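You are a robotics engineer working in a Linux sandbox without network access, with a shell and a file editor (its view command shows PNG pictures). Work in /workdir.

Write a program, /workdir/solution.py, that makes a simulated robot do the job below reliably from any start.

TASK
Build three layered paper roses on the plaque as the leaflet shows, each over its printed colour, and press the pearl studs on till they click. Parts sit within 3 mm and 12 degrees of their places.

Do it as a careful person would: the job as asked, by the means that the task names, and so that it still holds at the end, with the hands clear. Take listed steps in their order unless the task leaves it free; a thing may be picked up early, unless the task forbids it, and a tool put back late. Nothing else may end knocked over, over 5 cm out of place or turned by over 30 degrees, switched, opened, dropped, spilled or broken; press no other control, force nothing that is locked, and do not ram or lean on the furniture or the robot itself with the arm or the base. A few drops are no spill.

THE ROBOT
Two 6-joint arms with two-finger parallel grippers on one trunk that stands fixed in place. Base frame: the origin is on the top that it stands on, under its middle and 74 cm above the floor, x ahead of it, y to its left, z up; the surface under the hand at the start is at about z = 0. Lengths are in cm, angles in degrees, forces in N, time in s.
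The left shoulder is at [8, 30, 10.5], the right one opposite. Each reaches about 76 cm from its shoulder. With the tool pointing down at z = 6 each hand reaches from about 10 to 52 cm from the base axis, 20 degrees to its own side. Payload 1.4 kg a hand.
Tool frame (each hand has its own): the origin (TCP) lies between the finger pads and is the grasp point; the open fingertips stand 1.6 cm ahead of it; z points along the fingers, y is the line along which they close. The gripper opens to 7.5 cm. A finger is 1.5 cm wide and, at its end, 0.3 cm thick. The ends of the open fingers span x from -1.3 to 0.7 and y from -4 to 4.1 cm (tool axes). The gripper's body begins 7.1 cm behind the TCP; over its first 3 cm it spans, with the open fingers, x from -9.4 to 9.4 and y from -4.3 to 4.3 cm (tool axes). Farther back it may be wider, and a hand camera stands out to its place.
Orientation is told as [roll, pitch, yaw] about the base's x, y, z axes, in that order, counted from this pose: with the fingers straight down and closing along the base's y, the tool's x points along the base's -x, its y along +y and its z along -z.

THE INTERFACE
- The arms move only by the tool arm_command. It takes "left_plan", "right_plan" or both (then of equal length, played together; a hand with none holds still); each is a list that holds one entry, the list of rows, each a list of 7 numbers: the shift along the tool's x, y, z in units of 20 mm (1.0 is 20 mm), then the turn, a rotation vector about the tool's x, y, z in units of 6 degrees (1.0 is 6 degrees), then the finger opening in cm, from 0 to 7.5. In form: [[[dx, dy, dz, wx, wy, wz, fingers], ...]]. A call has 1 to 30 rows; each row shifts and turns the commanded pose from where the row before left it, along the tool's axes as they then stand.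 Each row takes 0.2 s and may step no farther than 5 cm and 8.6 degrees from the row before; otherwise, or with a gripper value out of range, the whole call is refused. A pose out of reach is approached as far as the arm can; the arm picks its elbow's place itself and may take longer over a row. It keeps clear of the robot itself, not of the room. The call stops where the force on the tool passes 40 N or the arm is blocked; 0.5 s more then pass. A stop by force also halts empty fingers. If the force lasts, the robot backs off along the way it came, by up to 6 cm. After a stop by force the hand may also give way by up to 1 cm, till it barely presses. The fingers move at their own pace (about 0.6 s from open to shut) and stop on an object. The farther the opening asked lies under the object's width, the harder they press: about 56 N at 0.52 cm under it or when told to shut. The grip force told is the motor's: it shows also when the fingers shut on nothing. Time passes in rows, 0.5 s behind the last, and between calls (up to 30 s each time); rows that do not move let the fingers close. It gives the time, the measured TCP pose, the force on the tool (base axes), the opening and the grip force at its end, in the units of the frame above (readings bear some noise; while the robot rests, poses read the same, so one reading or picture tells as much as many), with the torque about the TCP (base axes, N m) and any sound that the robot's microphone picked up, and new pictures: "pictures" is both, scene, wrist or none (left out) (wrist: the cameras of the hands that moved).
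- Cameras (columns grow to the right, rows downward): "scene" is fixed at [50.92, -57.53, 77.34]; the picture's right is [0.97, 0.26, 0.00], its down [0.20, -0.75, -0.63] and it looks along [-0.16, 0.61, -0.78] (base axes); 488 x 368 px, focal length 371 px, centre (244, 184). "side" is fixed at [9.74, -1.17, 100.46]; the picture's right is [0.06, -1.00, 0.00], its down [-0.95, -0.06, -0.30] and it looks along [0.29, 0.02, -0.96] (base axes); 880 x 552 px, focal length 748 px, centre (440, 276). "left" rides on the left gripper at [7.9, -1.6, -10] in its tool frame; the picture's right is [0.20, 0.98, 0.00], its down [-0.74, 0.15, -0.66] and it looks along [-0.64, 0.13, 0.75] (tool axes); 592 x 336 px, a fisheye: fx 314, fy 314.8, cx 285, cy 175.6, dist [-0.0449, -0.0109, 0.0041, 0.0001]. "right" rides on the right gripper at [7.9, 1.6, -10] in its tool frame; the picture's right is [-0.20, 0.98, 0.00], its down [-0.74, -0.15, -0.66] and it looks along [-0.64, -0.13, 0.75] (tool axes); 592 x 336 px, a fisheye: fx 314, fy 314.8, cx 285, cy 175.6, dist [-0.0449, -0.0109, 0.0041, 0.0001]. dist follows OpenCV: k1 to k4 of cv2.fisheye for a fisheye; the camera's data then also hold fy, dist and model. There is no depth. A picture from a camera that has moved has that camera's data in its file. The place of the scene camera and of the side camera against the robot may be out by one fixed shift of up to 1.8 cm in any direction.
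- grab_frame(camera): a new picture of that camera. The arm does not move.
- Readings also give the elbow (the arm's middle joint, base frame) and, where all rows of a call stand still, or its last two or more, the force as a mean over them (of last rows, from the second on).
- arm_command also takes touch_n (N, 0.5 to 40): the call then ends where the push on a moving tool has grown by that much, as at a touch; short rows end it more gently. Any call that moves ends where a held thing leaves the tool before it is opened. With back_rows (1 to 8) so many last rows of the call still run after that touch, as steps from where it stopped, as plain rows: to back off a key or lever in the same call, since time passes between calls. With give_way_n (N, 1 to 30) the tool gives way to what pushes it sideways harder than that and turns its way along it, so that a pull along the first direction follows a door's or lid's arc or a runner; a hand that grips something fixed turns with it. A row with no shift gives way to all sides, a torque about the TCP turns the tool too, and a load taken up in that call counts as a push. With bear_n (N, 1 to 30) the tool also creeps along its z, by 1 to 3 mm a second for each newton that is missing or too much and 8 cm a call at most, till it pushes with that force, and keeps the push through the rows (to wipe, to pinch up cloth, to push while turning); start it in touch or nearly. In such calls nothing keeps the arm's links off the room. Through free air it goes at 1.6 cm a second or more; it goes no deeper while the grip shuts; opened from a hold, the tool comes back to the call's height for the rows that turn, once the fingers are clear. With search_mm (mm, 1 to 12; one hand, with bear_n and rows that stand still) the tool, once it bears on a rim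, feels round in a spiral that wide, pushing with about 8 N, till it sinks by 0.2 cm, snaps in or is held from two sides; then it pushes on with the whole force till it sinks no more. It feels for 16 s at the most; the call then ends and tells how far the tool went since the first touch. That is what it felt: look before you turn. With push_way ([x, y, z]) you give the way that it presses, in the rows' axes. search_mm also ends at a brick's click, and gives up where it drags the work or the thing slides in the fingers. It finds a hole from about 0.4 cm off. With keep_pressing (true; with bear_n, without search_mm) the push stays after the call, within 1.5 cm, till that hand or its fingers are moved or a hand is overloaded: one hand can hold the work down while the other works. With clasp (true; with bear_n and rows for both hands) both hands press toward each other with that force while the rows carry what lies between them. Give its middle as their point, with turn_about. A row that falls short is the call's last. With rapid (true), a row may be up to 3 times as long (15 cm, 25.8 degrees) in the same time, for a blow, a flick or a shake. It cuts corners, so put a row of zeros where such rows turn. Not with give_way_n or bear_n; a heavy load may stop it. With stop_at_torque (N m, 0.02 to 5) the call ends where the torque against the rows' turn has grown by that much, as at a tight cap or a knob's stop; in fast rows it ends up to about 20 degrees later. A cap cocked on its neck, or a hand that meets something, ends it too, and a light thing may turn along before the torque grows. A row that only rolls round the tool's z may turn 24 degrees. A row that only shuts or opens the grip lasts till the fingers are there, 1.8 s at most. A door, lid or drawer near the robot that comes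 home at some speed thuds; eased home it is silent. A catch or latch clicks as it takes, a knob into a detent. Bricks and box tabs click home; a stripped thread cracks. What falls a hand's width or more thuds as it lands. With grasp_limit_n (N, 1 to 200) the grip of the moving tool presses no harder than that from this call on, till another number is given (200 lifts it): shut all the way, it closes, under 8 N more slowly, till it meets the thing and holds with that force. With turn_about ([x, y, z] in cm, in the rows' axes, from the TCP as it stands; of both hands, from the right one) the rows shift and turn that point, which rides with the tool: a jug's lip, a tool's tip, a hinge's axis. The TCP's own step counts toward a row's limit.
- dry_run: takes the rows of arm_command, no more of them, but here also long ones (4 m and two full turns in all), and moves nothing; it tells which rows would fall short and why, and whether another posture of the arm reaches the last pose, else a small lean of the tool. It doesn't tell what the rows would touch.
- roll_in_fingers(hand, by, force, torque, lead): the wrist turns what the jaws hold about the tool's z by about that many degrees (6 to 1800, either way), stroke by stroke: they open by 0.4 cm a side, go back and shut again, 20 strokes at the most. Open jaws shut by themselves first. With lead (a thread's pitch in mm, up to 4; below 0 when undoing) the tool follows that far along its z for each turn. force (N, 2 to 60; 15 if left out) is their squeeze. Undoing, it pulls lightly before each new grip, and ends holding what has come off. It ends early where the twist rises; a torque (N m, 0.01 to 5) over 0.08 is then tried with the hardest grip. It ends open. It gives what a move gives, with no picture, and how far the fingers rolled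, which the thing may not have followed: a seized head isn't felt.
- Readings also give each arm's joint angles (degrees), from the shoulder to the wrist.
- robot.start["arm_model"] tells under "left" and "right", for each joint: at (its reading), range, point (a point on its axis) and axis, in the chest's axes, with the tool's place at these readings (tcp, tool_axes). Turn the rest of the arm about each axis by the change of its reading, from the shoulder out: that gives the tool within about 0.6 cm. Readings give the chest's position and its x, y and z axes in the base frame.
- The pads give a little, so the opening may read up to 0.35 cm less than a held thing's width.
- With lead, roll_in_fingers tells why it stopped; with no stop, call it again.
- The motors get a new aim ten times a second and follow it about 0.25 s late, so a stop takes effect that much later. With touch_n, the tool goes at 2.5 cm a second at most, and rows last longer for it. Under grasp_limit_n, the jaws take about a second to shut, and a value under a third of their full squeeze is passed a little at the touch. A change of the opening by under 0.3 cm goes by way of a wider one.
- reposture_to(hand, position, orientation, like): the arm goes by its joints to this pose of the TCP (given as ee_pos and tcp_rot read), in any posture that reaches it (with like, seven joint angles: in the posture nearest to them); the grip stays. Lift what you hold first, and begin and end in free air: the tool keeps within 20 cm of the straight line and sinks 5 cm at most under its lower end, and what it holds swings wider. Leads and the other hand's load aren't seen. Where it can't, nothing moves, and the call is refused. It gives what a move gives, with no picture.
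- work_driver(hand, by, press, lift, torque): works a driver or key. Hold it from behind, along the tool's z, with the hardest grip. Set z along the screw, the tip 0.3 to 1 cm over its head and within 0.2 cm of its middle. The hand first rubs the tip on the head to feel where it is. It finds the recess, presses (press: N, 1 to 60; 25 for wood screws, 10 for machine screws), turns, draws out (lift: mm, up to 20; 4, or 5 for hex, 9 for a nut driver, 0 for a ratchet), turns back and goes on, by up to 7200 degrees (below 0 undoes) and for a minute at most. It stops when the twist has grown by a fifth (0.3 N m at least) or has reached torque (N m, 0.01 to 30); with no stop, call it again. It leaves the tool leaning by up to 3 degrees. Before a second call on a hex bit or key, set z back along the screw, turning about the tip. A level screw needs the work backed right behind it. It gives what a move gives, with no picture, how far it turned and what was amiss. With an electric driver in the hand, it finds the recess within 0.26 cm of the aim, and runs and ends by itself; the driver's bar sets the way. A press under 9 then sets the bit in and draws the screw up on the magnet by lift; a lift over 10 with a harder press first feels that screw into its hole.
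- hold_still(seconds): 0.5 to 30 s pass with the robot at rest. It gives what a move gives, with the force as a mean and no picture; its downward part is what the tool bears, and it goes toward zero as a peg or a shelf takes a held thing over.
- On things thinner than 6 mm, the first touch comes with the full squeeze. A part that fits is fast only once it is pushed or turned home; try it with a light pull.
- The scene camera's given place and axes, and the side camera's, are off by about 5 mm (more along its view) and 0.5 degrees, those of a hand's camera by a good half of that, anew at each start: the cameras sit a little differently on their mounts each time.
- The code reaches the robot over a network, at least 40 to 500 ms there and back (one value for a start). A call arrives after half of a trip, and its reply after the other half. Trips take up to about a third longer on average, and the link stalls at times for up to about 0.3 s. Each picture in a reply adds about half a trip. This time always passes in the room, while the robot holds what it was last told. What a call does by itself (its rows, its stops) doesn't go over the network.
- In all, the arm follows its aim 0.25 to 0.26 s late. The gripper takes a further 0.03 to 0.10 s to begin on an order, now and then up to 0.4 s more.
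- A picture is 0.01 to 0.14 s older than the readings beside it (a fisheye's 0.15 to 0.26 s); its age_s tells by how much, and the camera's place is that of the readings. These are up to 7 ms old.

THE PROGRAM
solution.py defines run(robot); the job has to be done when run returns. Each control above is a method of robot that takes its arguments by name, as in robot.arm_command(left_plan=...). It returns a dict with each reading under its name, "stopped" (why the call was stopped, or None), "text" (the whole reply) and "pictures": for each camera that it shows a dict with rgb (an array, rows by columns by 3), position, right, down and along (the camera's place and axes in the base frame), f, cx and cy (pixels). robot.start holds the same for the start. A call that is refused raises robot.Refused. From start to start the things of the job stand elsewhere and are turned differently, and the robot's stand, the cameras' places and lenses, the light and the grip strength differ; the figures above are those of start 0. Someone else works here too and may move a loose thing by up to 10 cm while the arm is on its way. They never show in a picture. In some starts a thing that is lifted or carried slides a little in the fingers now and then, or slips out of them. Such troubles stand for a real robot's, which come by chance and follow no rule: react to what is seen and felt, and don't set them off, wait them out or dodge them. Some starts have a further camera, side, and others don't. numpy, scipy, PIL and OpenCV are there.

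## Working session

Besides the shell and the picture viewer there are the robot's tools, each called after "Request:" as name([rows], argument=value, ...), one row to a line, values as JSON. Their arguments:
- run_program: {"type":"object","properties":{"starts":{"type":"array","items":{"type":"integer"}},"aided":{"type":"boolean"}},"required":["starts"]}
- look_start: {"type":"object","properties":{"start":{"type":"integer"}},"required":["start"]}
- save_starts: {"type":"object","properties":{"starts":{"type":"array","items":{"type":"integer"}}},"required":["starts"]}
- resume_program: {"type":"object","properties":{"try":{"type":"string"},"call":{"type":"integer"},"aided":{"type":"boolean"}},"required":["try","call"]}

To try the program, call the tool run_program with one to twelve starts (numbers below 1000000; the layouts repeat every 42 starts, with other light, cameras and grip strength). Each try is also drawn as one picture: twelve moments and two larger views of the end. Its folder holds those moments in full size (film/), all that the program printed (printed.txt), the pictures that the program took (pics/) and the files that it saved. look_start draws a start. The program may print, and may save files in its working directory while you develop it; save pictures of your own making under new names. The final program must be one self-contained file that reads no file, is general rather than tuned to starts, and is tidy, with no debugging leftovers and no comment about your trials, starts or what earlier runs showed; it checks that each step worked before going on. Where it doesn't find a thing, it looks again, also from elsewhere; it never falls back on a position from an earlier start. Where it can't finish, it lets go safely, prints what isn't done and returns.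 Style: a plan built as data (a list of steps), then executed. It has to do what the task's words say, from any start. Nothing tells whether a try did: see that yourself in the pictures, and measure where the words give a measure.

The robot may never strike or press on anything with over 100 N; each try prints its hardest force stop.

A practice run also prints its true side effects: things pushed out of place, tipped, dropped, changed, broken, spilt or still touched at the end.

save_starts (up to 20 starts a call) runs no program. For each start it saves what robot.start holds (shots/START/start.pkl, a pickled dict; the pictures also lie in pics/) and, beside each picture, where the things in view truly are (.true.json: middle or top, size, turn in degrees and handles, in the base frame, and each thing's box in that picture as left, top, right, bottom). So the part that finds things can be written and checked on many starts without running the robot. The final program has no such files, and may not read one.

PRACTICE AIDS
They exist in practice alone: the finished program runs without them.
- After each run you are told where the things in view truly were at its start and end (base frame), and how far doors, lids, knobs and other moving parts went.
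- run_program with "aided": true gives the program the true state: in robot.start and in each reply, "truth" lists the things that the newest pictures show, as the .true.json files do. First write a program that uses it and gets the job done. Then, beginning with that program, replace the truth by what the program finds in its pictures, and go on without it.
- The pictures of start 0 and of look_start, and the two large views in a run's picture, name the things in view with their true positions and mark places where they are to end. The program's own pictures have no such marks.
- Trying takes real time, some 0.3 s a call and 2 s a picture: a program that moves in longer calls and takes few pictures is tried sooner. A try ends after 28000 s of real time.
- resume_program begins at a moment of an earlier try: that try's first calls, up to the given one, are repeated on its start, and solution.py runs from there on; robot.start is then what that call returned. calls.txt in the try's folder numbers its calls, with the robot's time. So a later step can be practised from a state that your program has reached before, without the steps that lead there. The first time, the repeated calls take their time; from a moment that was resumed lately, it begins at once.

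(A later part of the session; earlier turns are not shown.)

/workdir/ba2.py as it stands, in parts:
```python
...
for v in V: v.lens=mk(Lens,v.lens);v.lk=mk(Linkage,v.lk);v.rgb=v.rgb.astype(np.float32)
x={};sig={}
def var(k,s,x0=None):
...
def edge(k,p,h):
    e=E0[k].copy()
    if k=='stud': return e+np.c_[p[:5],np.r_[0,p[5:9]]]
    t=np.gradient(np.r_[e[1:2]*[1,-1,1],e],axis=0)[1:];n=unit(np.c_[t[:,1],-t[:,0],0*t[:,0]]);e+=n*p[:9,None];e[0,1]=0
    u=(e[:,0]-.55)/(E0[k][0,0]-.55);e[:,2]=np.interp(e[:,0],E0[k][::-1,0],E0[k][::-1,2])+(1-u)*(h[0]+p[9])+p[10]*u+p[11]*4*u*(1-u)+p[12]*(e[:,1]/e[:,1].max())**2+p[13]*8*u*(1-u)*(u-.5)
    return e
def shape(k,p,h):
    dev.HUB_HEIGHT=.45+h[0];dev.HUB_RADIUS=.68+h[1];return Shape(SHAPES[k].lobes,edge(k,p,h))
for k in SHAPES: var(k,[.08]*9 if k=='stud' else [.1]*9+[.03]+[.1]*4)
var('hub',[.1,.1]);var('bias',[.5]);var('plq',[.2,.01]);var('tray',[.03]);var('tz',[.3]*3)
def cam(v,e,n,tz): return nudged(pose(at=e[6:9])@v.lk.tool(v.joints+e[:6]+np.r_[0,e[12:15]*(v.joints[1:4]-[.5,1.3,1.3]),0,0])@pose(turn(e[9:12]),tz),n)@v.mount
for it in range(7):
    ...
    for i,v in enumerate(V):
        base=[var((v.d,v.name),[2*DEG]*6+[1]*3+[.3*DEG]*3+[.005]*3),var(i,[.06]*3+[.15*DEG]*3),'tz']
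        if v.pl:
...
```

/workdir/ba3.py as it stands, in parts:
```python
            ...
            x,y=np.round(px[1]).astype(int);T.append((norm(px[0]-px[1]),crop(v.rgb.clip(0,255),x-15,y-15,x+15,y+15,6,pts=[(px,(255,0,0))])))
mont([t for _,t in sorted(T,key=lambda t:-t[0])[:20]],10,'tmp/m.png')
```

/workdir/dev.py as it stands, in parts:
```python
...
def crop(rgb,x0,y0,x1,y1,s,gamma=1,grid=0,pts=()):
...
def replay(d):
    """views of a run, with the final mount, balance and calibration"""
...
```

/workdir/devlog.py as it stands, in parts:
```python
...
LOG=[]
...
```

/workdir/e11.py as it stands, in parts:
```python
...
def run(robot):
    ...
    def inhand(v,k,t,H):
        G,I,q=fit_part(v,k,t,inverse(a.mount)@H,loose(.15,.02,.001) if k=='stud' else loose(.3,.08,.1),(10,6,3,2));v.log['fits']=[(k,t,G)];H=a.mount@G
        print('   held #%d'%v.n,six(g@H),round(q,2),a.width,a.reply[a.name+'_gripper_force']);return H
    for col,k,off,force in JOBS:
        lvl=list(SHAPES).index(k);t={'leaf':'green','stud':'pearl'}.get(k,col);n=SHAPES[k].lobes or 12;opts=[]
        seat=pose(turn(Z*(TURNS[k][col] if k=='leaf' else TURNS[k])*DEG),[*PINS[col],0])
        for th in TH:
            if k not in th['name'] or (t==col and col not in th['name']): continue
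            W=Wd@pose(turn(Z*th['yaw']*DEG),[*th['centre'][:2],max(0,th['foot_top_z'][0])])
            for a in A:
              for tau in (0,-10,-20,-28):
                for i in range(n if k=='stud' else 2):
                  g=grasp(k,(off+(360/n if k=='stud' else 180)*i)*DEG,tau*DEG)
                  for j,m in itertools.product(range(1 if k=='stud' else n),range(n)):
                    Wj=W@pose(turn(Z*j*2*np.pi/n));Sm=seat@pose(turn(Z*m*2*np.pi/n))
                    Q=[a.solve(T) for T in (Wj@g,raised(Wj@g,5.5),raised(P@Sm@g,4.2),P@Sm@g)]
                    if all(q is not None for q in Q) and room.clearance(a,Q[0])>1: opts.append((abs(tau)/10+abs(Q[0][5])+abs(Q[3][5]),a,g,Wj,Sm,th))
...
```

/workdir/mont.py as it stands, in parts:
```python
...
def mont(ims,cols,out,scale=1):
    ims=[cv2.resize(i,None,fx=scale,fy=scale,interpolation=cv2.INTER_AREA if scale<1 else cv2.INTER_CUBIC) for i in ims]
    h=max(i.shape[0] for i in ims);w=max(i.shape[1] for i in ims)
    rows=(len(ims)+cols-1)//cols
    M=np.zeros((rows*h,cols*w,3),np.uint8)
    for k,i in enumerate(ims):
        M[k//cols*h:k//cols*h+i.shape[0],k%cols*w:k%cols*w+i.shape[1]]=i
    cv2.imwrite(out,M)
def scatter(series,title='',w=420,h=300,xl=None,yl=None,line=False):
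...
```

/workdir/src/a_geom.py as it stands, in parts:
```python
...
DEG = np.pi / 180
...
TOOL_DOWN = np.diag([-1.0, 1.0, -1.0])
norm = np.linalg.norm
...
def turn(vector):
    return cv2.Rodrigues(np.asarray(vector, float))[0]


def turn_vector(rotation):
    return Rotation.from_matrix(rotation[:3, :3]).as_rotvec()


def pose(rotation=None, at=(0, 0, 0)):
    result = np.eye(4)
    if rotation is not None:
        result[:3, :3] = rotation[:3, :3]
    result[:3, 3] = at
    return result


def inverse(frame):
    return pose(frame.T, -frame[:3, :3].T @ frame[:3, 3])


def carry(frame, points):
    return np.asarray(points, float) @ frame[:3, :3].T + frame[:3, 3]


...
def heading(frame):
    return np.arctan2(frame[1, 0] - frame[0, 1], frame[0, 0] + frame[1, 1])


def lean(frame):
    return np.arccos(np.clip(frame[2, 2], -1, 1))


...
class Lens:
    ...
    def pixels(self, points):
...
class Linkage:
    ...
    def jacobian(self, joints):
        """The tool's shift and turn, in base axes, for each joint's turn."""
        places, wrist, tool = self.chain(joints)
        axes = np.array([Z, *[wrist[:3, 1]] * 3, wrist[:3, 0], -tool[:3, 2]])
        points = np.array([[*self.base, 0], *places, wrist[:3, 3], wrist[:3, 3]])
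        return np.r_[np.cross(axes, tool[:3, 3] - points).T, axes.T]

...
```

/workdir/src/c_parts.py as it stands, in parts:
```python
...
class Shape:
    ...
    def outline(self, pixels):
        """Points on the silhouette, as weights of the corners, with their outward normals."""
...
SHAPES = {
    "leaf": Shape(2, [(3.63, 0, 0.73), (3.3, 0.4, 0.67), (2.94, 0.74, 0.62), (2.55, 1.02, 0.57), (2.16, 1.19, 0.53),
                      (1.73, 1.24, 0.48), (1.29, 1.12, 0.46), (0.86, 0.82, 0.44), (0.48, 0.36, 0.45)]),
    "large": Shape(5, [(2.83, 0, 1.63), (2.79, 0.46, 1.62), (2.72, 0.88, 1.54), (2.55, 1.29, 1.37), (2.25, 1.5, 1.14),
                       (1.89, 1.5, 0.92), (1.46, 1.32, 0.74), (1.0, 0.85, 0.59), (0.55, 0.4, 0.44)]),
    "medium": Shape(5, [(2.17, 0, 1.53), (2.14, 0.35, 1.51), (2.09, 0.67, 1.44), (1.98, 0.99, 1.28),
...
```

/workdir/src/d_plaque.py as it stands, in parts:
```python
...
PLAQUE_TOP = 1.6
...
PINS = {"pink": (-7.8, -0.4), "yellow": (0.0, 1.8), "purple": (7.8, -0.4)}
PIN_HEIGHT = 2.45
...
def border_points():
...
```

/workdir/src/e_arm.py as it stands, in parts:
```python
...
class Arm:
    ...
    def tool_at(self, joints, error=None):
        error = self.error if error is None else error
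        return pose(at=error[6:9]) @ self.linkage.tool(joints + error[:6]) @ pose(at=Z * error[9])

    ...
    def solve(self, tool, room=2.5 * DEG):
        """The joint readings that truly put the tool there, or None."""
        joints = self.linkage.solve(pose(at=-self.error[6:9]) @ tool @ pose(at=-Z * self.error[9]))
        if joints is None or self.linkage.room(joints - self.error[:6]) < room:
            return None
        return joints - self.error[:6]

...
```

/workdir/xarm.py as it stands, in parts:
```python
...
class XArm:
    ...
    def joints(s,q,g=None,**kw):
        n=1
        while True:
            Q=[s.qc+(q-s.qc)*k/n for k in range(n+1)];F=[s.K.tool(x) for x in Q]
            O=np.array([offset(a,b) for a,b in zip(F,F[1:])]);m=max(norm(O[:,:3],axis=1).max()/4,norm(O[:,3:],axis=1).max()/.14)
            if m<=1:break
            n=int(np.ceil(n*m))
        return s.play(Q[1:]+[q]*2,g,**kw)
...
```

Request:
run_program(starts=[21], aided=true)

```text
start 21: the program ran to its end; ended at 569 s after 410 calls; force stops 0; side effects: none; picture: runs/014_start21/film.png
truly, at the start (base frame, cm): rose plaque middle [19.7, 5.3, 2.0], turned 93.0 degrees; paper leaf pair middle [47.6, 43.4, 0.4], turned -175.0 degrees; large pink petal layer middle [17.5, 24.6, 0.8], turned 61.0 degrees; medium pink petal layer middle [49.0, -5.1, 0.8], turned -177.0 degrees; small pink petal layer middle [38.4, -15.1, 1.0], turned 77.0 degrees; paper leaf pair middle [38.7, 34.0, 0.8], turned -110.0 degrees; large yellow petal layer middle [43.7, 12.9, 0.8], turned 59.0 degrees; medium yellow petal layer middle [33.9, -3.2, 0.8], turned 106.0 degrees; small yellow petal layer middle [41.5, -26.5, 1.0], turned 36.0 degrees; paper leaf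 pair middle [49.2, 3.4, 0.4], turned 145.0 degrees; large purple petal layer middle [32.9, 7.2, 0.8], turned -94.0 degrees; medium purple petal layer middle [12.9, -21.9, 0.8], turned -144.0 degrees; small purple petal layer middle [20.6, -11.9, 0.6], turned 172.0 degrees; pearl stud middle [29.5, -33.7, 0.7], turned 84.0 degrees; pearl stud middle [35.9, -33.0, 0.7], turned -132.0 degrees; pearl stud middle [35.7, 15.5, 0.7], turned 86.0 degrees
truly, at the end (base frame, cm): rose plaque middle [19.7, 5.3, 2.0], turned 93.0 degrees; paper leaf pair middle [17.8, 5.2, 2.0], turned 105.0 degrees; large pink petal layer middle [20.5, -2.5, 2.9], turned -14.0 degrees; medium pink petal layer middle [20.5, -2.5, 3.3], turned -124.0 degrees; small pink petal layer middle [20.5, -2.6, 3.7], turned 130.0 degrees; paper leaf pair middle [20.6, -2.5, 2.0], turned 149.0 degrees; large yellow petal layer middle [17.9, 5.1, 2.9], turned -15.0 degrees; medium yellow petal layer middle [17.8, 5.1, 3.3], turned 165.0 degrees; small yellow petal layer middle [17.8, 5.1, 3.6], turned 127.0 degrees; paper leaf pair middle [49.2, 3.4, 0.4], turned 145.0 degrees; large purple petal layer middle [32.9, 7.2, 0.8], turned -94.0 degrees; medium purple petal layer middle [12.9, -21.9, 0.8], turned -144.0 degrees; small purple petal layer middle [20.6, -11.9, 0.6], turned 172.0 degrees; pearl stud middle [20.0, -3.4, 4.3], turned 157.0 degrees; pearl stud middle [35.9, -33.0, 0.7], turned -132.0 degrees; pearl stud middle [18.5, 5.2, 4.3], turned 73.0 degrees
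3, 0.5]
   z 2.70 [-0.02  0.02  2.70] [-0.02  0.06  2.74 -0.17 -0.07 -0.13] [1.5, 2.6, 0.5]
   z 2.15 [-0.03 -0.02  2.10] [-0.02 -0.10  2.15 -0.83 -0.05  0.01] [0.0, -0.1, 2.1]
   held #312 [-0.03 -0.21  0.19  7.06 -1.76  8.50] 0.23 3.04 6.0
   z 1.65 [-0.04  0.09  1.64] [-0.00  0.07  1.63 -0.91 -0.05  0.02] [-0.9, 0.4, 3.0]
   held #314 [ 0.02  0.23 -0.02  2.51 -3.39  7.08] 0.24 3.04 5.8
   => #317 [-0.11  0.01  2.00] [3.0, 4.2] tilt 0 yaw 0
pink stud right off 0 tilt 0 [29.5, -33.7, 0.7]
   seen [ 0.03 -0.08 -0.06  0.01  0.03  0.00] 0.61 0.57 z -0.33 lean 0.0
   at [-0.01 -0.01  0.02  0.24 -0.08  0.08]
   held #324 [ 0.01  0.02 -0.07 -0.26  0.14 -0.08] 0.52 1.24 38.5
   held #326 [-0.05 -0.03 -0.16 -0.32  0.10 -0.08] 0.77 1.24 39.3
   z 2.80 [ 0.02 -0.01  2.71] [ 0.18  0.16  2.71  0.46  0.14 -0.07] [-0.5, -0.3, 2.6]
   z 2.70 [-0.01 -0.00  2.73] [-0.12 -0.07  2.68  0.14  0.47 -0.30] [1.6, 1.8, 0.2]
   z 2.15 [ 0.06 -0.03  2.18] [-0.11  0.03  2.21  1.02  0.47 -0.28] [0.8, -0.7, 2.9]
   held #345 [ 0.02  0.08  0.02 -0.17  0.10 -0.08] 0.7 1.24 39.0
   z 2.10 [-0.03  0.03  2.10] [-0.08  0.04  2.10  0.98  0.49 -0.22] [1.8, 0.0, 4.4]
   held #348 [ 0.01  0.13  0.07 -0.13  0.15 -0.08] 0.86 1.24 39.0
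   press [-0.07  0.08  2.04  0.98  0.50 -0.12] [4.7, 3.3, 11.9]
   press [-0.12  0.12  1.99 -0.31  0.74 -0.20] [4.4, 3.8, 16.8]
   press [-0.10  0.14  1.90 -2.31  0.82 -0.28] [2.3, 2.5, 23.3]
   => #357 [-0.90  0.56  2.70] [3.2, 5.4] tilt 51 yaw 4
yellow stud left off 0 tilt 0 [35.7, 15.5, 0.7]
   seen [-0.00  0.00 -0.08 -0.03 -0.02  0.00] 0.66 0.48 z -0.08 lean 0.1
   at [-0.04 -0.04  0.02 -0.18  0.21  0.07]
   held #367 [-0.23  0.20 -0.08  0.09 -0.42 -0.07] 0.15 1.24 39.0
   held #369 [-0.25  0.22 -0.09  0.03 -0.48 -0.07] 0.25 1.24 39.4
   z 2.80 [ 0.02 -0.02  2.78] [-0.16 -0.01  2.83  0.21  0.45  0.26] [-1.3, 1.3, -3.2]
   z 2.70 [-0.03 -0.01  2.66] [ 0.08 -0.01  2.67  0.39 -0.15  0.33] [-0.6, 1.8, -3.4]
   z 2.15 [-0.09 -0.12  2.29] [-0.09 -0.24  2.33  0.37 -0.08  0.21] [1.0, 0.7, 5.4]
   held #397 [-0.28  0.22 -0.09  0.03 -0.51 -0.07] 0.07 1.24 39.0
   z 2.10 [-0.10 -0.13  2.29] [-0.09 -0.15  2.32  0.50 -0.18  0.08] [1.4, -2.1, 9.0]
   held #401 [-0.35  0.29 -0.13 -0.02 -0.55 -0.07] 0.05 1.24 38.9
   press [-0.07 -0.10  2.31  0.58 -0.23  0.08] [0.4, -1.2, 9.8]
   press [-0.03 -0.16  2.28  0.12  0.16  0.38] [0.9, -4.4, 16.6]
   press [-0.00 -0.12  2.23 -0.81  0.94  0.47] [-0.7, -3.3, 23.2]
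   => #410 [-0.04 -0.60  2.70] [3.1, 5.5] tilt 62 yaw 10
cpu 18 pics 106
```

```bash
cd /workdir; d=$(ls -dt runs/* | head -1); cat $d/printed.txt | cut -c1-300
```

```text
True True True True True True 5 plaque [ 20.15   5.00] 93.8 foot 54.5 73.5
pink leaf left off 0 tilt 0 [38.7, 34.0, 0.8]
   seen [ 0.02  0.03 -0.03  0.50 -0.23 -0.15] 0.96 0.98 z 0.10 lean 1.0
   at [ 0.04 -0.02  0.04  0.18  0.31  0.12]
   held #50 [-0.10 -0.02  0.08  1.77  6.42 -0.42] 1.0 1.44 10.5
   held #52 [-0.06 -0.02 -0.00  1.35  6.25 -0.67] 0.95 1.44 10.3
   z 2.80 [-0.02 -0.04  2.74] [ 0.06  0.06  2.65  0.22 -0.15 -0.29] [-0.1, -2.0, -2.6]
   z 2.70 [ 0.02 -0.04  2.68] [ 0.08  0.05  2.68  0.19 -0.21 -0.29] [0.6, -0.2, -2.7]
   z 2.15 [-0.01 -0.07  2.23] [ 0.05 -0.02  2.30  0.27  0.30 -0.34] [-0.9, 1.4, 1.6]
   held #66 [-0.09 -0.02  0.03  2.06  6.69 -0.65] 0.9 1.44 10.4
   z 1.45 [ 0.01 -0.02  1.41] [ 0.02 -0.04  1.43  0.56  0.79 -0.18] [0.8, 0.4, 2.9]
   held #69 [-0.01 -0.04 -0.01  1.96  5.48 -1.79] 0.88 1.44 9.3
   => #72 [-0.03  0.01  0.40] [1.6, 2.4] tilt 0 yaw 1
yellow leaf left off 0 tilt 10 [47.6, 43.4, 0.4]
   seen [-0.09  0.08 -0.00 -0.32  0.25  0.13] 0.92 0.86 z -0.37 lean 0.1
   at [ 0.04 -0.03  0.09  0.07 -0.29 -0.02]
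   held #89 [-0.02  0.02 -0.19  0.56  0.15  1.06] 0.87 1.44 8.9
   held #91 [-0.12 -0.06 -0.06  1.42 -0.30  0.14] 0.99 1.44 8.9
   z 2.80 [ 0.01  0.00  2.72] [ 0.05 -0.04  2.79 -0.16  0.18  0.15] [-1.2, -0.3, 3.4]
   z 2.70 [ 0.05 -0.04  2.79] [ 0.04 -0.04  2.80 -0.25  0.21  0.15] [-1.2, -0.3, 3.4]
   z 2.15 [ 0.01 -0.02  2.11] [ 0.03 -0.05  2.13 -0.40  0.96  0.18] [0.1, -0.6, 3.3]
   held #101 [-0.14 -0.00 -0.07  0.07  1.04  1.73] 0.96 1.44 8.7
   z 1.45 [-0.01 -0.04  1.36] [-0.01 -0.06  1.33 -0.64  2.13  0.18] [-0.4, 1.8, 2.2]
   held #103 [-0.14 -0.03 -0.06 -0.48  0.44  1.33] 0.89 1.44 9.1
   => #106 [-0.00  0.10  0.40] [1.6, 2.4] tilt 0 yaw 2
pink large left off 0 tilt 0 [17.5, 24.6, 0.8]
   seen [-0.09  0.05 -0.05  0.25  0.63 -0.29] 1.0 0.99 z -0.26 lean 0.8
   at [ 0.04 -0.06 -0.07 -0.31 -0.25 -0.08]
   held #116 [ 0.06  0.03  0.11  0.64  0.01  0.32] 0.99 5.54 7.1
   held #118 [ 0.07  0.03  0.12  0.65 -0.39  0.20] 0.97 5.54 7.3
   z 2.80 [-0.04 -0.01  2.71] [ 0.09  0.08  2.71  0.05 -0.07 -0.32] [-0.2, 0.7, 0.2]
   z 2.70 [-0.02  0.01  2.70] [-0.13 -0.11  2.67  0.19  0.18  0.06] [1.0, -2.0, 1.5]
   z 2.15 [-0.00 -0.01  2.00] [ 0.01 -0.07  1.99  0.09 -0.56 -0.13] [-1.0, -0.6, -0.2]
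   held #133 [ 0.07  0.04  0.10  0.98 -0.05  0.38] 0.91 5.54 7.6
   z 1.45 [-0.00  0.01  1.36] [ 0.01 -0.03  1.36 -0.12 -0.97 -0.18] [0.6, -1.6, 2.0]
   held #137 [ 0.08  0.04  0.11  0.85 -0.11  0.48] 0.91 5.54 7.3
   => #140 [-0.03  0.01  1.30] [2.1, 3.7] tilt 0 yaw 0
yellow large left off 90 tilt 0 [43.7, 12.9, 0.8]
   seen [ 0.07  0.11 -0.02  0.71 -0.08 -0.16] 0.99 0.99 z -0.26 lean 0.3
   at [-0.07  0.03  0.01 -0.12  0.06 -0.28]
   held #151 [ 0.01  0.02  0.09  0.08  0.40  0.18] 0.99 5.54 7.3
   held #153 [ 0.00  0.03  0.07 -0.05  0.34  0.40] 0.97 5.54 8.2
   z 2.80 [-0.01  0.01  2.78] [ 0.04  0.02  2.81 -0.25 -0.22 -0.41] [1.9, -3.4, 1.1]
   z 2.70 [ 0.03  0.03  2.75] [ 0.03  0.04  2.77 -0.24 -0.39 -0.38] [0.3, -1.4, 1.6]
   z 2.15 [-0.01 -0.02  2.04] [ 0.01  0.04  2.03 -1.04 -0.56 -0.33] [1.5, -4.4, -0.4]
   held #165 [-0.01  0.09  0.03  1.05  0.15 -0.01] 0.87 5.54 7.7
   z 1.45 [ 0.04  0.05  1.47] [ 0.01  0.03  1.51 -1.32 -0.60 -0.34] [-0.5, -0.5, 2.8]
   held #167 [-0.00  0.07  0.04  0.76  0.26  0.18] 0.94 5.54 7.5
   => #170 [-0.00  0.10  1.30] [2.1, 3.7] tilt 0 yaw 0
pink medium right off 0 tilt 20 [49.0, -5.1, 0.8]
   seen [ 0.06  0.06  0.01 -0.30  0.22  0.45] 0.97 0.93 z -0.35 lean 0.5
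   at [-0.00 -0.03 -0.03 -0.04  0.11  0.09]
   held #179 [ 0.18 -0.02  0.12  0.56 -2.17 -0.92] 0.79 4.26 8.6
   held #181 [ 0.14 -0.03  0.08 -0.46 -1.01 -0.68] 0.76 4.26 8.1
   z 2.80 [ 0.04 -0.01  2.82] [ 0.02 -0.18  2.78  0.05  0.09  0.38] [0.6, 1.9, -1.1]
   z 2.70 [-0.02 -0.05  2.74] [ 0.01 -0.14  2.77  0.19  0.31  0.30] [-1.6, 1.5, 1.3]
   z 2.15 [-0.00  0.02  2.00] [-0.05  0.04  1.98  0.22 -0.70 -0.05] [3.7, 6.4, 0.8]
   held #201 [ 0.13 -0.01  0.07 -0.87  0.86 -0.29] 0.43 4.27 5.7
   z 1.45 [ 0.02 -0.11  1.45] [ 0.02  0.03  1.53  0.11 -1.33 -0.04] [0.0, -0.5, 3.8]
   held #203 [ 0.14 -0.02  0.09 -0.33  1.69 -0.34] 0.44 4.27 6.2
   => #206 [-0.03  0.01  1.70] [2.5, 4.1] tilt 0 yaw 1
yellow medium right off 90 tilt 0 [33.9, -3.2, 0.8]
   seen [ 0.09 -0.21 -0.09 -1.06  0.25  0.31] 0.99 1.0 z -0.26 lean 0.3
   at [ 0.02 -0.08  0.04 -0.14  0.09  0.16]
   held #218 [-0.00  0.25  0.14  0.48  0.23  0.27] 0.99 4.26 4.5
   held #220 [-0.01  0.23  0.11  0.88  0.17 -0.12] 0.97 4.26 4.5
   z 2.80 [-0.00  0.01  2.81] [ 0.25 -0.03  2.82  0.28 -0.07  0.45] [1.1, 7.3, 0.9]
   z 2.70 [ 0.03  0.03  2.67] [-0.03  0.06  2.68  0.39  0.12  0.21] [-1.2, -0.9, -2.7]
   z 2.15 [ 0.00 -0.10  2.24] [-0.05 -0.14  2.33  0.36  0.13  0.19] [-2.8, -4.3, 1.2]
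   held #233 [-0.01  0.22  0.10  1.25  0.55 -0.28] 0.48 4.26 4.5
   z 1.45 [ 0.02 -0.04  1.46] [-0.05 -0.01  1.47  1.39  0.05  0.23] [-0.2, -0.2, 3.2]
   held #235 [ 0.00  0.35  0.17  2.21  1.34  0.20] 0.3 4.26 4.5
   => #238 [-0.11  0.01  1.70] [2.5, 4.1] tilt 0 yaw 1
pink small right off 0 tilt 0 [38.4, -15.1, 1.0]
   seen [-0.09  0.17 -0.03 -0.15  0.06  0.15] 0.98 0.97 z 0.09 lean 0.3
   at [-0.01  0.05 -0.05  0.18 -0.18 -0.18]
   held #247 [ 0.16 -0.00  0.31 -0.52 -1.17 -0.14] 0.99 3.07 6.5
   held #249 [ 0.02  0.01  0.46 -0.51  2.19  0.43] 0.89 3.07 6.0
   z 2.80 [-0.04  0.02  2.78] [-0.05  0.07  2.75 -0.11 -0.13  0.19] [0.5, 1.2, -2.0]
   z 2.70 [-0.05  0.07  2.75] [-0.05  0.07  2.75 -0.15 -0.17  0.19] [0.5, 1.2, -2.0]
   z 2.15 [ 0.21  0.05  2.42] [ 0.25  0.08  2.51 -0.08 -0.63  0.27] [-1.6, 0.0, 5.8]
   held #263 [ 0.10 -0.01  0.37 -1.44  3.33 -0.39] 0.51 3.07 6.2
   z 1.65 [ 0.18  0.11  1.94] [ 0.15  0.20  1.96  0.27 -0.01  0.25] [-2.8, 0.1, 9.4]
   held #267 [  0.35  -0.25   0.54 -10.06   0.80   2.41] 0.41 3.01 3.3
   => #270 [-0.03  0.01  2.00] [3.0, 4.2] tilt 0 yaw 2
yellow small right off 90 tilt 0 [41.5, -26.5, 1.0]
   seen [-0.22  0.05 -0.04  0.28  0.35  0.18] 0.99 0.98 z 0.06 lean 0.3
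   at [-0.01  0.01  0.18  0.01 -0.02  0.14]
   held #287 [-0.02 -0.06 -0.19  0.22  0.23 -0.32] 1.0 3.05 6.0
   held #289 [-0.01  0.05 -0.33  1.05  0.29 -0.26] 0.94 3.05 6.1
   z 2.80 [ 0.03 -0.02  2.80] [-0.08 -0.15  2.73 -0.47 -0.11 -0.09] [2.0, 3.3, 0.5]
   z 2.70 [-0.02  0.02  2.70] [-0.02  0.06  2.74 -0.17 -0.07 -0.13] [1.5, 2.6, 0.5]
   z 2.15 [-0.03 -0.02  2.10] [-0.02 -0.10  2.15 -0.83 -0.05  0.01] [0.0, -0.1, 2.1]
   held #312 [-0.03 -0.21  0.19  7.06 -1.76  8.50] 0.23 3.04 6.0
   z 1.65 [-0.04  0.09  1.64] [-0.00  0.07  1.63 -0.91 -0.05  0.02] [-0.9, 0.4, 3.0]
   held #314 [ 0.02  0.23 -0.02  2.51 -3.39  7.08] 0.24 3.04 5.8
   => #317 [-0.11  0.01  2.00] [3.0, 4.2] tilt 0 yaw 0
pink stud right off 0 tilt 0 [29.5, -33.7, 0.7]
   seen [ 0.03 -0.08 -0.06  0.01  0.03  0.00] 0.61 0.57 z -0.33 lean 0.0
   at [-0.01 -0.01  0.02  0.24 -0.08  0.08]
   held #324 [ 0.01  0.02 -0.07 -0.26  0.14 -0.08] 0.52 1.24 38.5
   held #326 [-0.05 -0.03 -0.16 -0.32  0.10 -0.08] 0.77 1.24 39.3
   z 2.80 [ 0.02 -0.01  2.71] [ 0.18  0.16  2.71  0.46  0.14 -0.07] [-0.5, -0.3, 2.6]
   z 2.70 [-0.01 -0.00  2.73] [-0.12 -0.07  2.68  0.14  0.47 -0.30] [1.6, 1.8, 0.2]
   z 2.15 [ 0.06 -0.03  2.18] [-0.11  0.03  2.21  1.02  0.47 -0.28] [0.8, -0.7, 2.9]
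   held #345 [ 0.02  0.08  0.02 -0.17  0.10 -0.08] 0.7 1.24 39.0
   z 2.10 [-0.03  0.03  2.10] [-0.08  0.04  2.10  0.98  0.49 -0.22] [1.8, 0.0, 4.4]
   held #348 [ 0.01  0.13  0.07 -0.13  0.15 -0.08] 0.86 1.24 39.0
   press [-0.07  0.08  2.04  0.98  0.50 -0.12] [4.7, 3.3, 11.9]
   press [-0.12  0.12  1.99 -0.31  0.74 -0.20] [4.4, 3.8, 16.8]
   press [-0.10  0.14  1.90 -2.31  0.82 -0.28] [2.3, 2.5, 23.3]
   => #357 [-0.90  0.56  2.70] [3.2, 5.4] tilt 51 yaw 4
yellow stud left off 0 tilt 0 [35.7, 15.5, 0.7]
   seen [-0.00  0.00 -0.08 -0.03 -0.02  0.00] 0.66 0.48 z -0.08 lean 0.1
   at [-0.04 -0.04  0.02 -0.18  0.21  0.07]
   held #367 [-0.23  0.20 -0.08  0.09 -0.42 -0.07] 0.15 1.24 39.0
   held #369 [-0.25  0.22 -0.09  0.03 -0.48 -0.07] 0.25 1.24 39.4
   z 2.80 [ 0.02 -0.02  2.78] [-0.16 -0.01  2.83  0.21  0.45  0.26] [-1.3, 1.3, -3.2]
   z 2.70 [-0.03 -0.01  2.66] [ 0.08 -0.01  2.67  0.39 -0.15  0.33] [-0.6, 1.8, -3.4]
   z 2.15 [-0.09 -0.12  2.29] [-0.09 -0.24  2.33  0.37 -0.08  0.21] [1.0, 0.7, 5.4]
   held #397 [-0.28  0.22 -0.09  0.03 -0.51 -0.07] 0.07 1.24 39.0
   z 2.10 [-0.10 -0.13  2.29] [-0.09 -0.15  2.32  0.50 -0.18  0.08] [1.4, -2.1, 9.0]
   held #401 [-0.35  0.29 -0.13 -0.02 -0.55 -0.07] 0.05 1.24 38.9
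   press [-0.07 -0.10  2.31  0.58 -0.23  0.08] [0.4, -1.2, 9.8]
   press [-0.03 -0.16  2.28  0.12  0.16  0.38] [0.9, -4.4, 16.6]
   press [-0.00 -0.12  2.23 -0.81  0.94  0.47] [-0.7, -3.3, 23.2]
   => #410 [-0.04 -0.60  2.70] [3.1, 5.5] tilt 62 yaw 10
cpu 18 pics 106
```

```bash
cd /workdir && cat > show.py <<'E'
from dev import *
d=glob.glob('runs/'+sys.argv[1]+'*')[0];A,V,LOG=replay(d);mode=sys.argv[2];T=[]
want=lambda n:any((int(a.split('-')[0])<=n<=int(a.split('-')[-1])) for a in sys.argv[3:])
for v in V:
    if not want(v.n): continue
    pts=[]
    for k,t,G in v.log.get('fits',[]):
        px=v.lens.pixels(carry(G,SHAPES[k].corners));pts.append(((SHAPES[k].outline(px)[0]@px)[::2],(255,0,0)))
    if 'plaque' in v.log:
        pts.append((v.lens.pixels(carry(v.log['plaque'],np.r_[border_points()[0][::2],[[*p,PIN_HEIGHT] for p in PINS.values()]])),(0,0,255)))
    x,y=np.round(v.lens.pixels(carry(inverse(v.arm.mount),Z*1.8))).astype(int);rgb=v.rgb.clip(0,255)
    im=crop(rgb,0,0,592,336,1,.8,0,pts) if mode=='f' else crop(rgb,x-49,y-49,x+49,y+49,3,.7,0,pts) if mode=='z' else crop(rgb,x-98,max(0,y-98),x+98,y+98,1.5,.7,0,pts)
    cv2.putText(im,str(v.n),(3,14),0,.5,(0,0,255));T.append(im)
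mont(T,3 if mode=='f' else 6,'tmp/m.png')
E
python3 show.py 014 z 318-410
```

```text
(no output)
```

View /workdir/tmp/m.png

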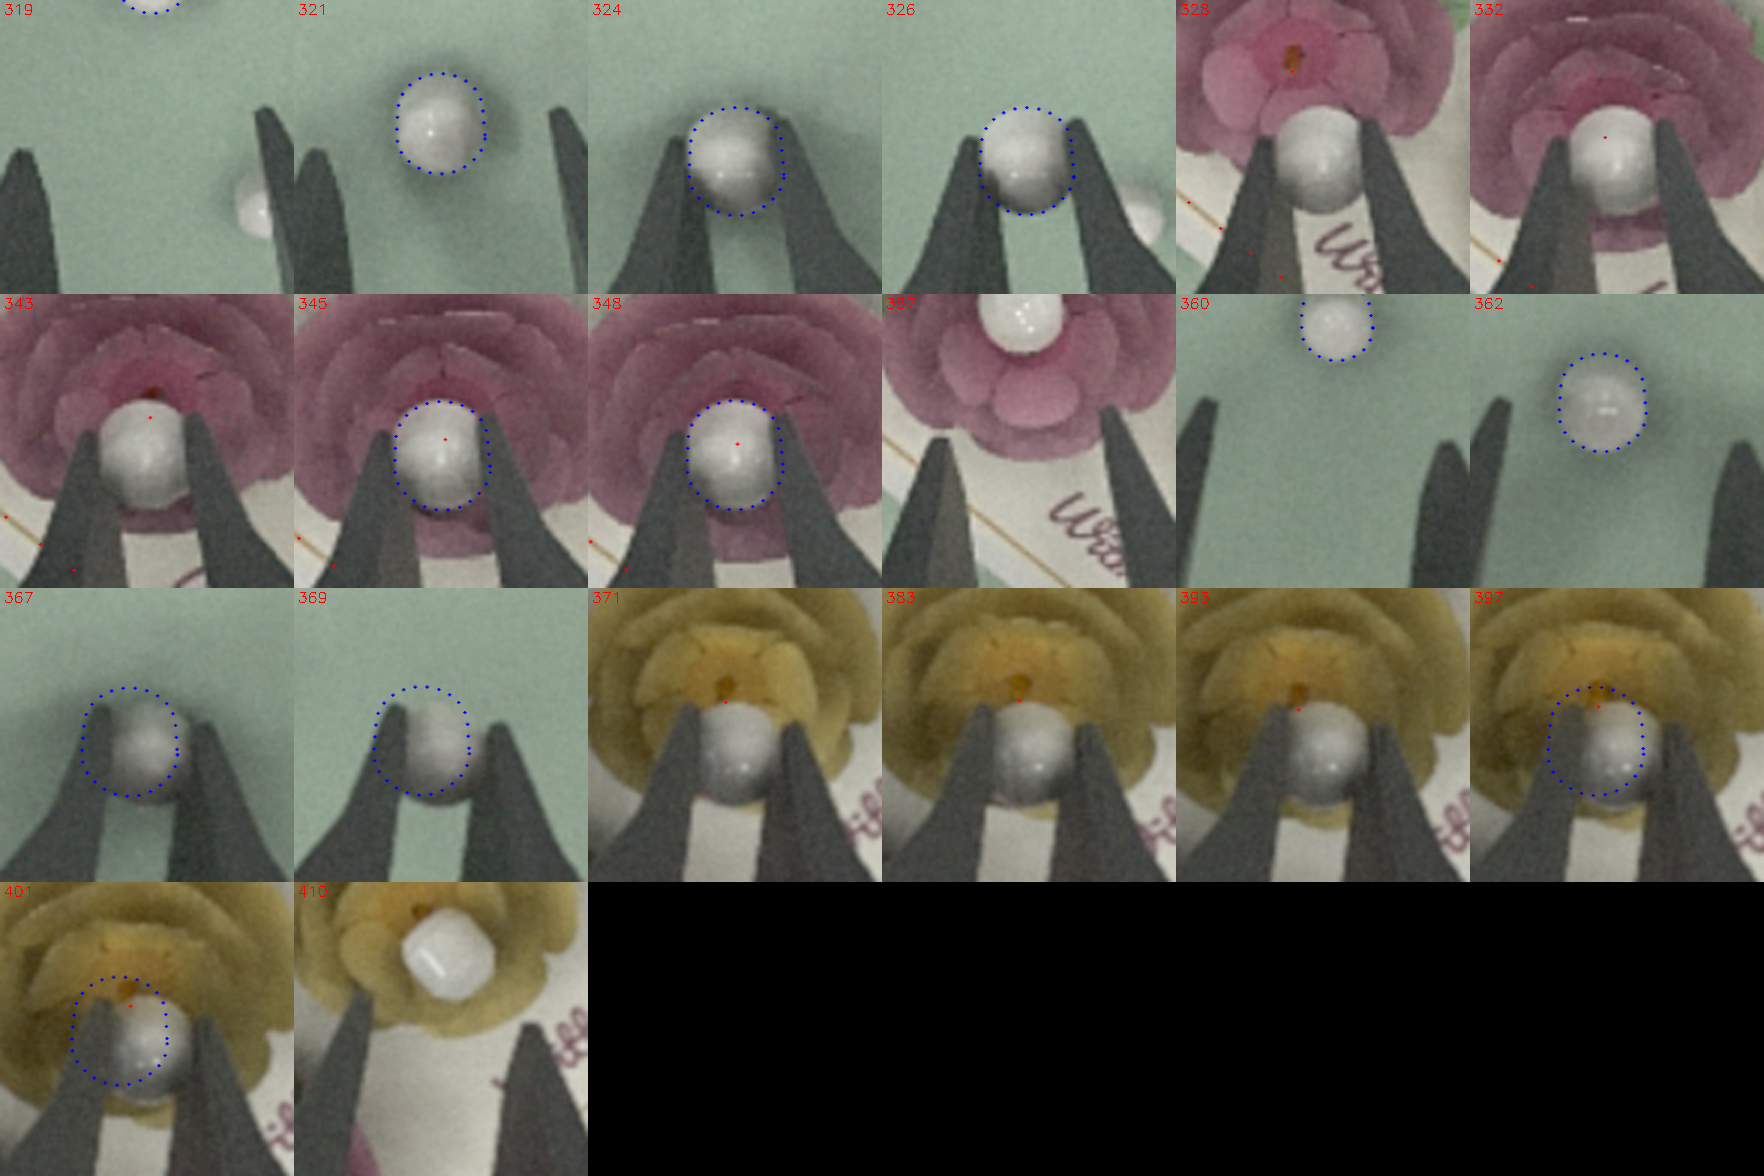

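```bash
cd /workdir && cat > t9.py <<'E'
from dev import *
A,V,LOG=replay('runs/014_start21')
for v in V:
    if v.n in (332,343,345,348,357,393,397,401):
        print(v.n,[(t['name'][:10],t['centre'],t['tilt'],t['foot_top_z']) for t in v.truth if t['centre'][2]>3.5 and ('stud' in t['name'] or v.n==348)])
# backlash analysis
R=[];prev=None
for v in V:
    if 'plaque' not in v.log: prev=None;continue
    if prev is not None:
        a=v.arm;P=prev.frame@prev.log['plaque'];T=P@inverse(v.log['plaque'])@inverse(a.mount);T0=a.tool_at(v.joints)
        d=np.r_[T[:3,3]-T0[:3,3],turn_vector(T@inverse(T0))];J=a.linkage.jacobian(v.joints);Rz=turn(-Z*v.joints[0])
        R.append((v.n,a.linkage.side,*(Rz@d[:3]),*(Rz@d[3:]/DEG),*(np.linalg.solve(J,d)/DEG),*((v.joints-prev.joints)/DEG)))
    prev=v
R=np.array(R);print(R[:,2:14].std(0))
mont([scatter([(R[R[:,1]==s,14+j],R[R[:,1]==s,8+j]) for s in (1,-1)],'joint %d: true-read vs read change'%j,560,330) for j in range(6)],3,'tmp/m.png')
E
python3 t9.py
```

```text
332 [('pearl stud', [20.2, -2.7, 5.4], 2, [4.7, 6.2])]
343 [('pearl stud', [20.5, -2.7, 5.4], 2, [4.6, 6.1])]
345 [('pearl stud', [20.5, -2.7, 4.9], 3, [4.1, 5.7])]
348 [('small pink', [20.5, -2.5, 3.6], 0, [3.0, 4.2]), ('small yell', [17.9, 5.1, 3.6], 0, [3.0, 4.2]), ('pearl stud', [20.4, -2.7, 4.8], 3, [4.0, 5.6])]
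357 [('pearl stud', [20.0, -3.4, 4.3], 51, [3.2, 5.4])]
393 [('pearl stud', [20.0, -3.4, 4.3], 51, [3.2, 5.4]), ('pearl stud', [18.2, 5.3, 5.1], 1, [4.4, 5.8])]
397 [('pearl stud', [20.0, -3.4, 4.3], 51, [3.2, 5.4]), ('pearl stud', [18.4, 5.1, 4.8], 1, [4.0, 5.5])]
401 [('pearl stud', [20.0, -3.4, 4.3], 52, [3.2, 5.4]), ('pearl stud', [18.3, 5.1, 4.7], 1, [4.0, 5.5])]
[0.055 0.088 0.04  0.122 0.106 0.144 0.142 0.149 0.187 0.117 0.125 0.082]
```

View /workdir/tmp/m.png

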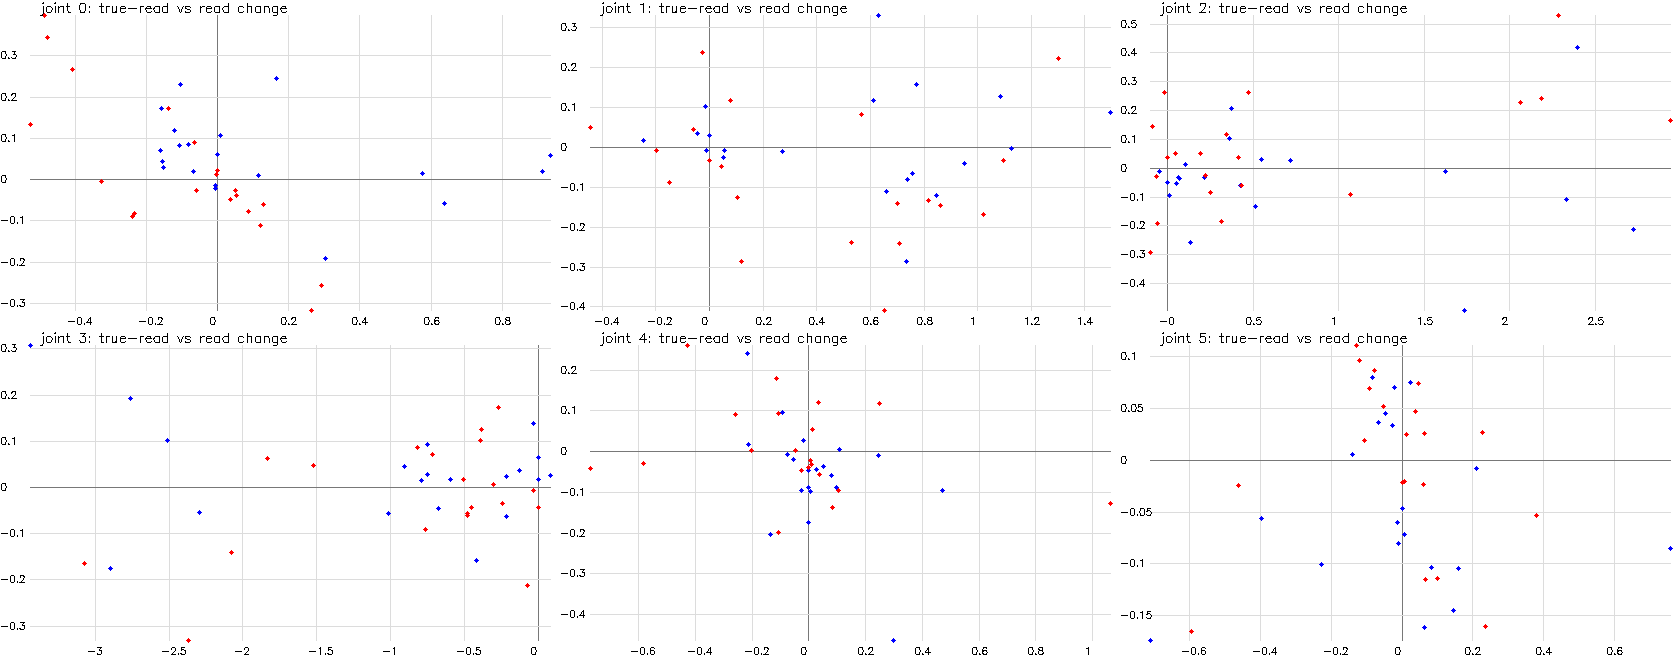

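```bash
cd /workdir && cat > t9.py <<'E'
from dev import *
A,V,LOG=replay('runs/014_start21');HC={'leaf':.39,'large':.83,'medium':.79,'small':.64,'stud':.725}
for v in V:
    if 'plaque' not in v.log:
        if 'fits' in v.log: k,t,G=v.log['fits'][-1];E=[]
        continue
    pl=[x for x in v.truth if 'plaque' in x['name']][0];PT=pose(turn(Z*pl['yaw']*DEG),[*pl['centre'][:2],PLAQUE_TOP])
    c=carry(PT@inverse(v.log['plaque'])@G,Z*HC[k]);th=min([x for x in v.truth if k in x['name']],key=lambda x:norm(c-x['centre']))
    P=v.frame@v.log['plaque'];E.append(np.r_[c-th['centre'],P[2,3],lean(P)/DEG,turn(-Z*heading(v.frame@inverse(v.arm.mount)@pose(TOOL_DOWN)))[:2]@(c-th['centre'])])
    if len(E)==5: print(v.n,v.arm.name,k,t,np.mean(E,0),np.std(E,0)[:4])
E
python3 t9.py; cat >> ba2.py <<'E'
Ee=np.array([x[k] for k in x if isinstance(k,tuple) and k[1] in('left','right')]);print(Ee[:,12:].T*100)
E
sed -i 's/np.r_\[0,e\[12:15\]\*(v.joints\[1:4\]-\[.5,1.3,1.3\]),0,0\]/np.r_[0,e[12:16]*v.load,0]/; s/\[.005\]\*3/[.02]*4/; s/^x={};sig={}/x={};sig={}\nfor v in V:\n    pl,wr,tl=v.lk.chain(v.joints);ax=wr[:3,1];m=[((pl[0]+pl[1])\/2,1.4),((pl[1]+pl[2])\/2,1),(wr[:3,3],.7),(carry(tl,[-3,0,-9]),.8)];v.load=np.array([sum(np.cross(c-p,-Z*w)@a for c,w in m[min(j,2):]) for j,(p,a) in enumerate(zip([*pl,wr[:3,3]],[ax,ax,ax,wr[:3,0]]))])\/np.array([100,100,20,10])/' ba2.py; sed -i 's/e+=n\*p\[:9,None\]/e+=n*p[:len(e),None]/; s/dev.HUB_RADIUS=.68/dev.HUB_RADIUS=.75/' ba2.py; python3 ba1.py >/dev/null; python3 ba2.py | tail -17 | cut -c1-200
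```

```text
69 left leaf green [ 0.009 -0.01  -0.098  1.669  0.577  0.013 -0.004] [0.02  0.026 0.022 0.032]
103 left leaf green [ 0.05   0.039 -0.008  1.578  0.725 -0.025  0.058] [0.036 0.024 0.028 0.034]
137 left large pink [ 0.037  0.044 -0.079  1.643  0.498 -0.011  0.057] [0.029 0.022 0.027 0.029]
167 left large yellow [ 0.109 -0.029 -0.05   1.564  0.581  0.067  0.091] [0.021 0.018 0.028 0.022]
203 right medium pink [ 0.008  0.081 -0.018  1.622  0.728  0.073  0.035] [0.025 0.039 0.023 0.044]
235 right medium yellow [ 0.071  0.05  -0.062  1.845  0.673  0.066 -0.057] [0.028 0.027 0.024 0.049]
267 right small pink [-0.079  0.024 -0.029  1.729  0.951 -0.022  0.08 ] [0.056 0.028 0.186 0.077]
314 right small yellow [ 0.069  0.097 -0.137  1.84   0.822  0.111 -0.044] [0.028 0.017 0.037 0.033]
348 right stud pearl [ 0.119  0.194 -0.372  1.738  1.098  0.227 -0.022] [0.03  0.03  0.015 0.029]
401 left stud pearl [-0.299 -0.029 -0.115  1.606  0.447 -0.143 -0.264] [0.042 0.041 0.033 0.04 ]
5 {'large': 0.27, 'leaf': 0.34, 'pl': 0.5, 'medium': 0.29, 'small': 0.37, 'stud': 0.37}
6 {'large': 0.28, 'leaf': 0.34, 'pl': 0.5, 'medium': 0.29, 'small': 0.37, 'stud': 0.37}
hub [-0.011  0.006] [0.031 0.002]
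bias [-0.069] [0.011]
plq [-0.002  0.001] [0.031 0.   ]
tray [-0.004] [0.005]
tz [ 0.014  0.01  -0.303] [0.009 0.01  0.027]
view noise [0.055 0.061 0.078 0.177 0.181 0.187]
leaf [(3.64, 0.0, 0.72), (3.3, 0.4, 0.66), (2.94, 0.74, 0.61), (2.55, 1.02, 0.56), (2.16, 1.19, 0.52), (1.73, 1.24, 0.47), (1.29, 1.12, 0.45), (0.86, 0.82, 0.43), (0.48, 0.36, 0.44)]
large [(2.83, 0.0, 1.62), (2.79, 0.46, 1.61), (2.72, 0.88, 1.53), (2.55, 1.29, 1.36), (2.25, 1.5, 1.13), (1.89, 1.5, 0.92), (1.43, 1.36, 0.74), (0.98, 0.87, 0.59), (0.6, 0.35, 0.45)]
medium [(2.17, 0.0, 1.51), (2.15, 0.35, 1.5), (2.09, 0.67, 1.43), (1.98, 0.99, 1.26), (1.75, 1.15, 1.03), (1.41, 1.24, 0.77), (0.8, 0.85, 0.46), (0.3, 0.64, 0.32)]
small [(1.56, 0.0, 1.23), (1.55, 0.23, 1.22), (1.52, 0.45, 1.16), (1.45, 0.66, 1.04), (1.3, 0.8, 0.85), (1.06, 0.89, 0.65), (0.69, 0.62, 0.46), (0.26, 0.78, 0.48)]
stud [(0.27, 0.0), (0.7, 0.25), (0.7, 1.02), (0.57, 1.24), (0.33, 1.48)]
[[-0.117 -0.05   0.143  1.362  0.238 -0.074 -0.083  1.104  2.826  0.491  2.171  0.671]
 [ 2.292  0.89  -0.454  1.942  2.333  4.832  2.289 -0.166 -1.644  0.512  2.664  0.797]
 [ 1.554  1.479  2.132  1.196  1.638  1.337  0.227  0.179  0.372  3.541  0.275  2.051]
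 [ 0.768  0.061  0.075 -3.677 -0.51  -0.141 -0.398 -1.398 -0.736  1.25  -2.573  1.385]]
```

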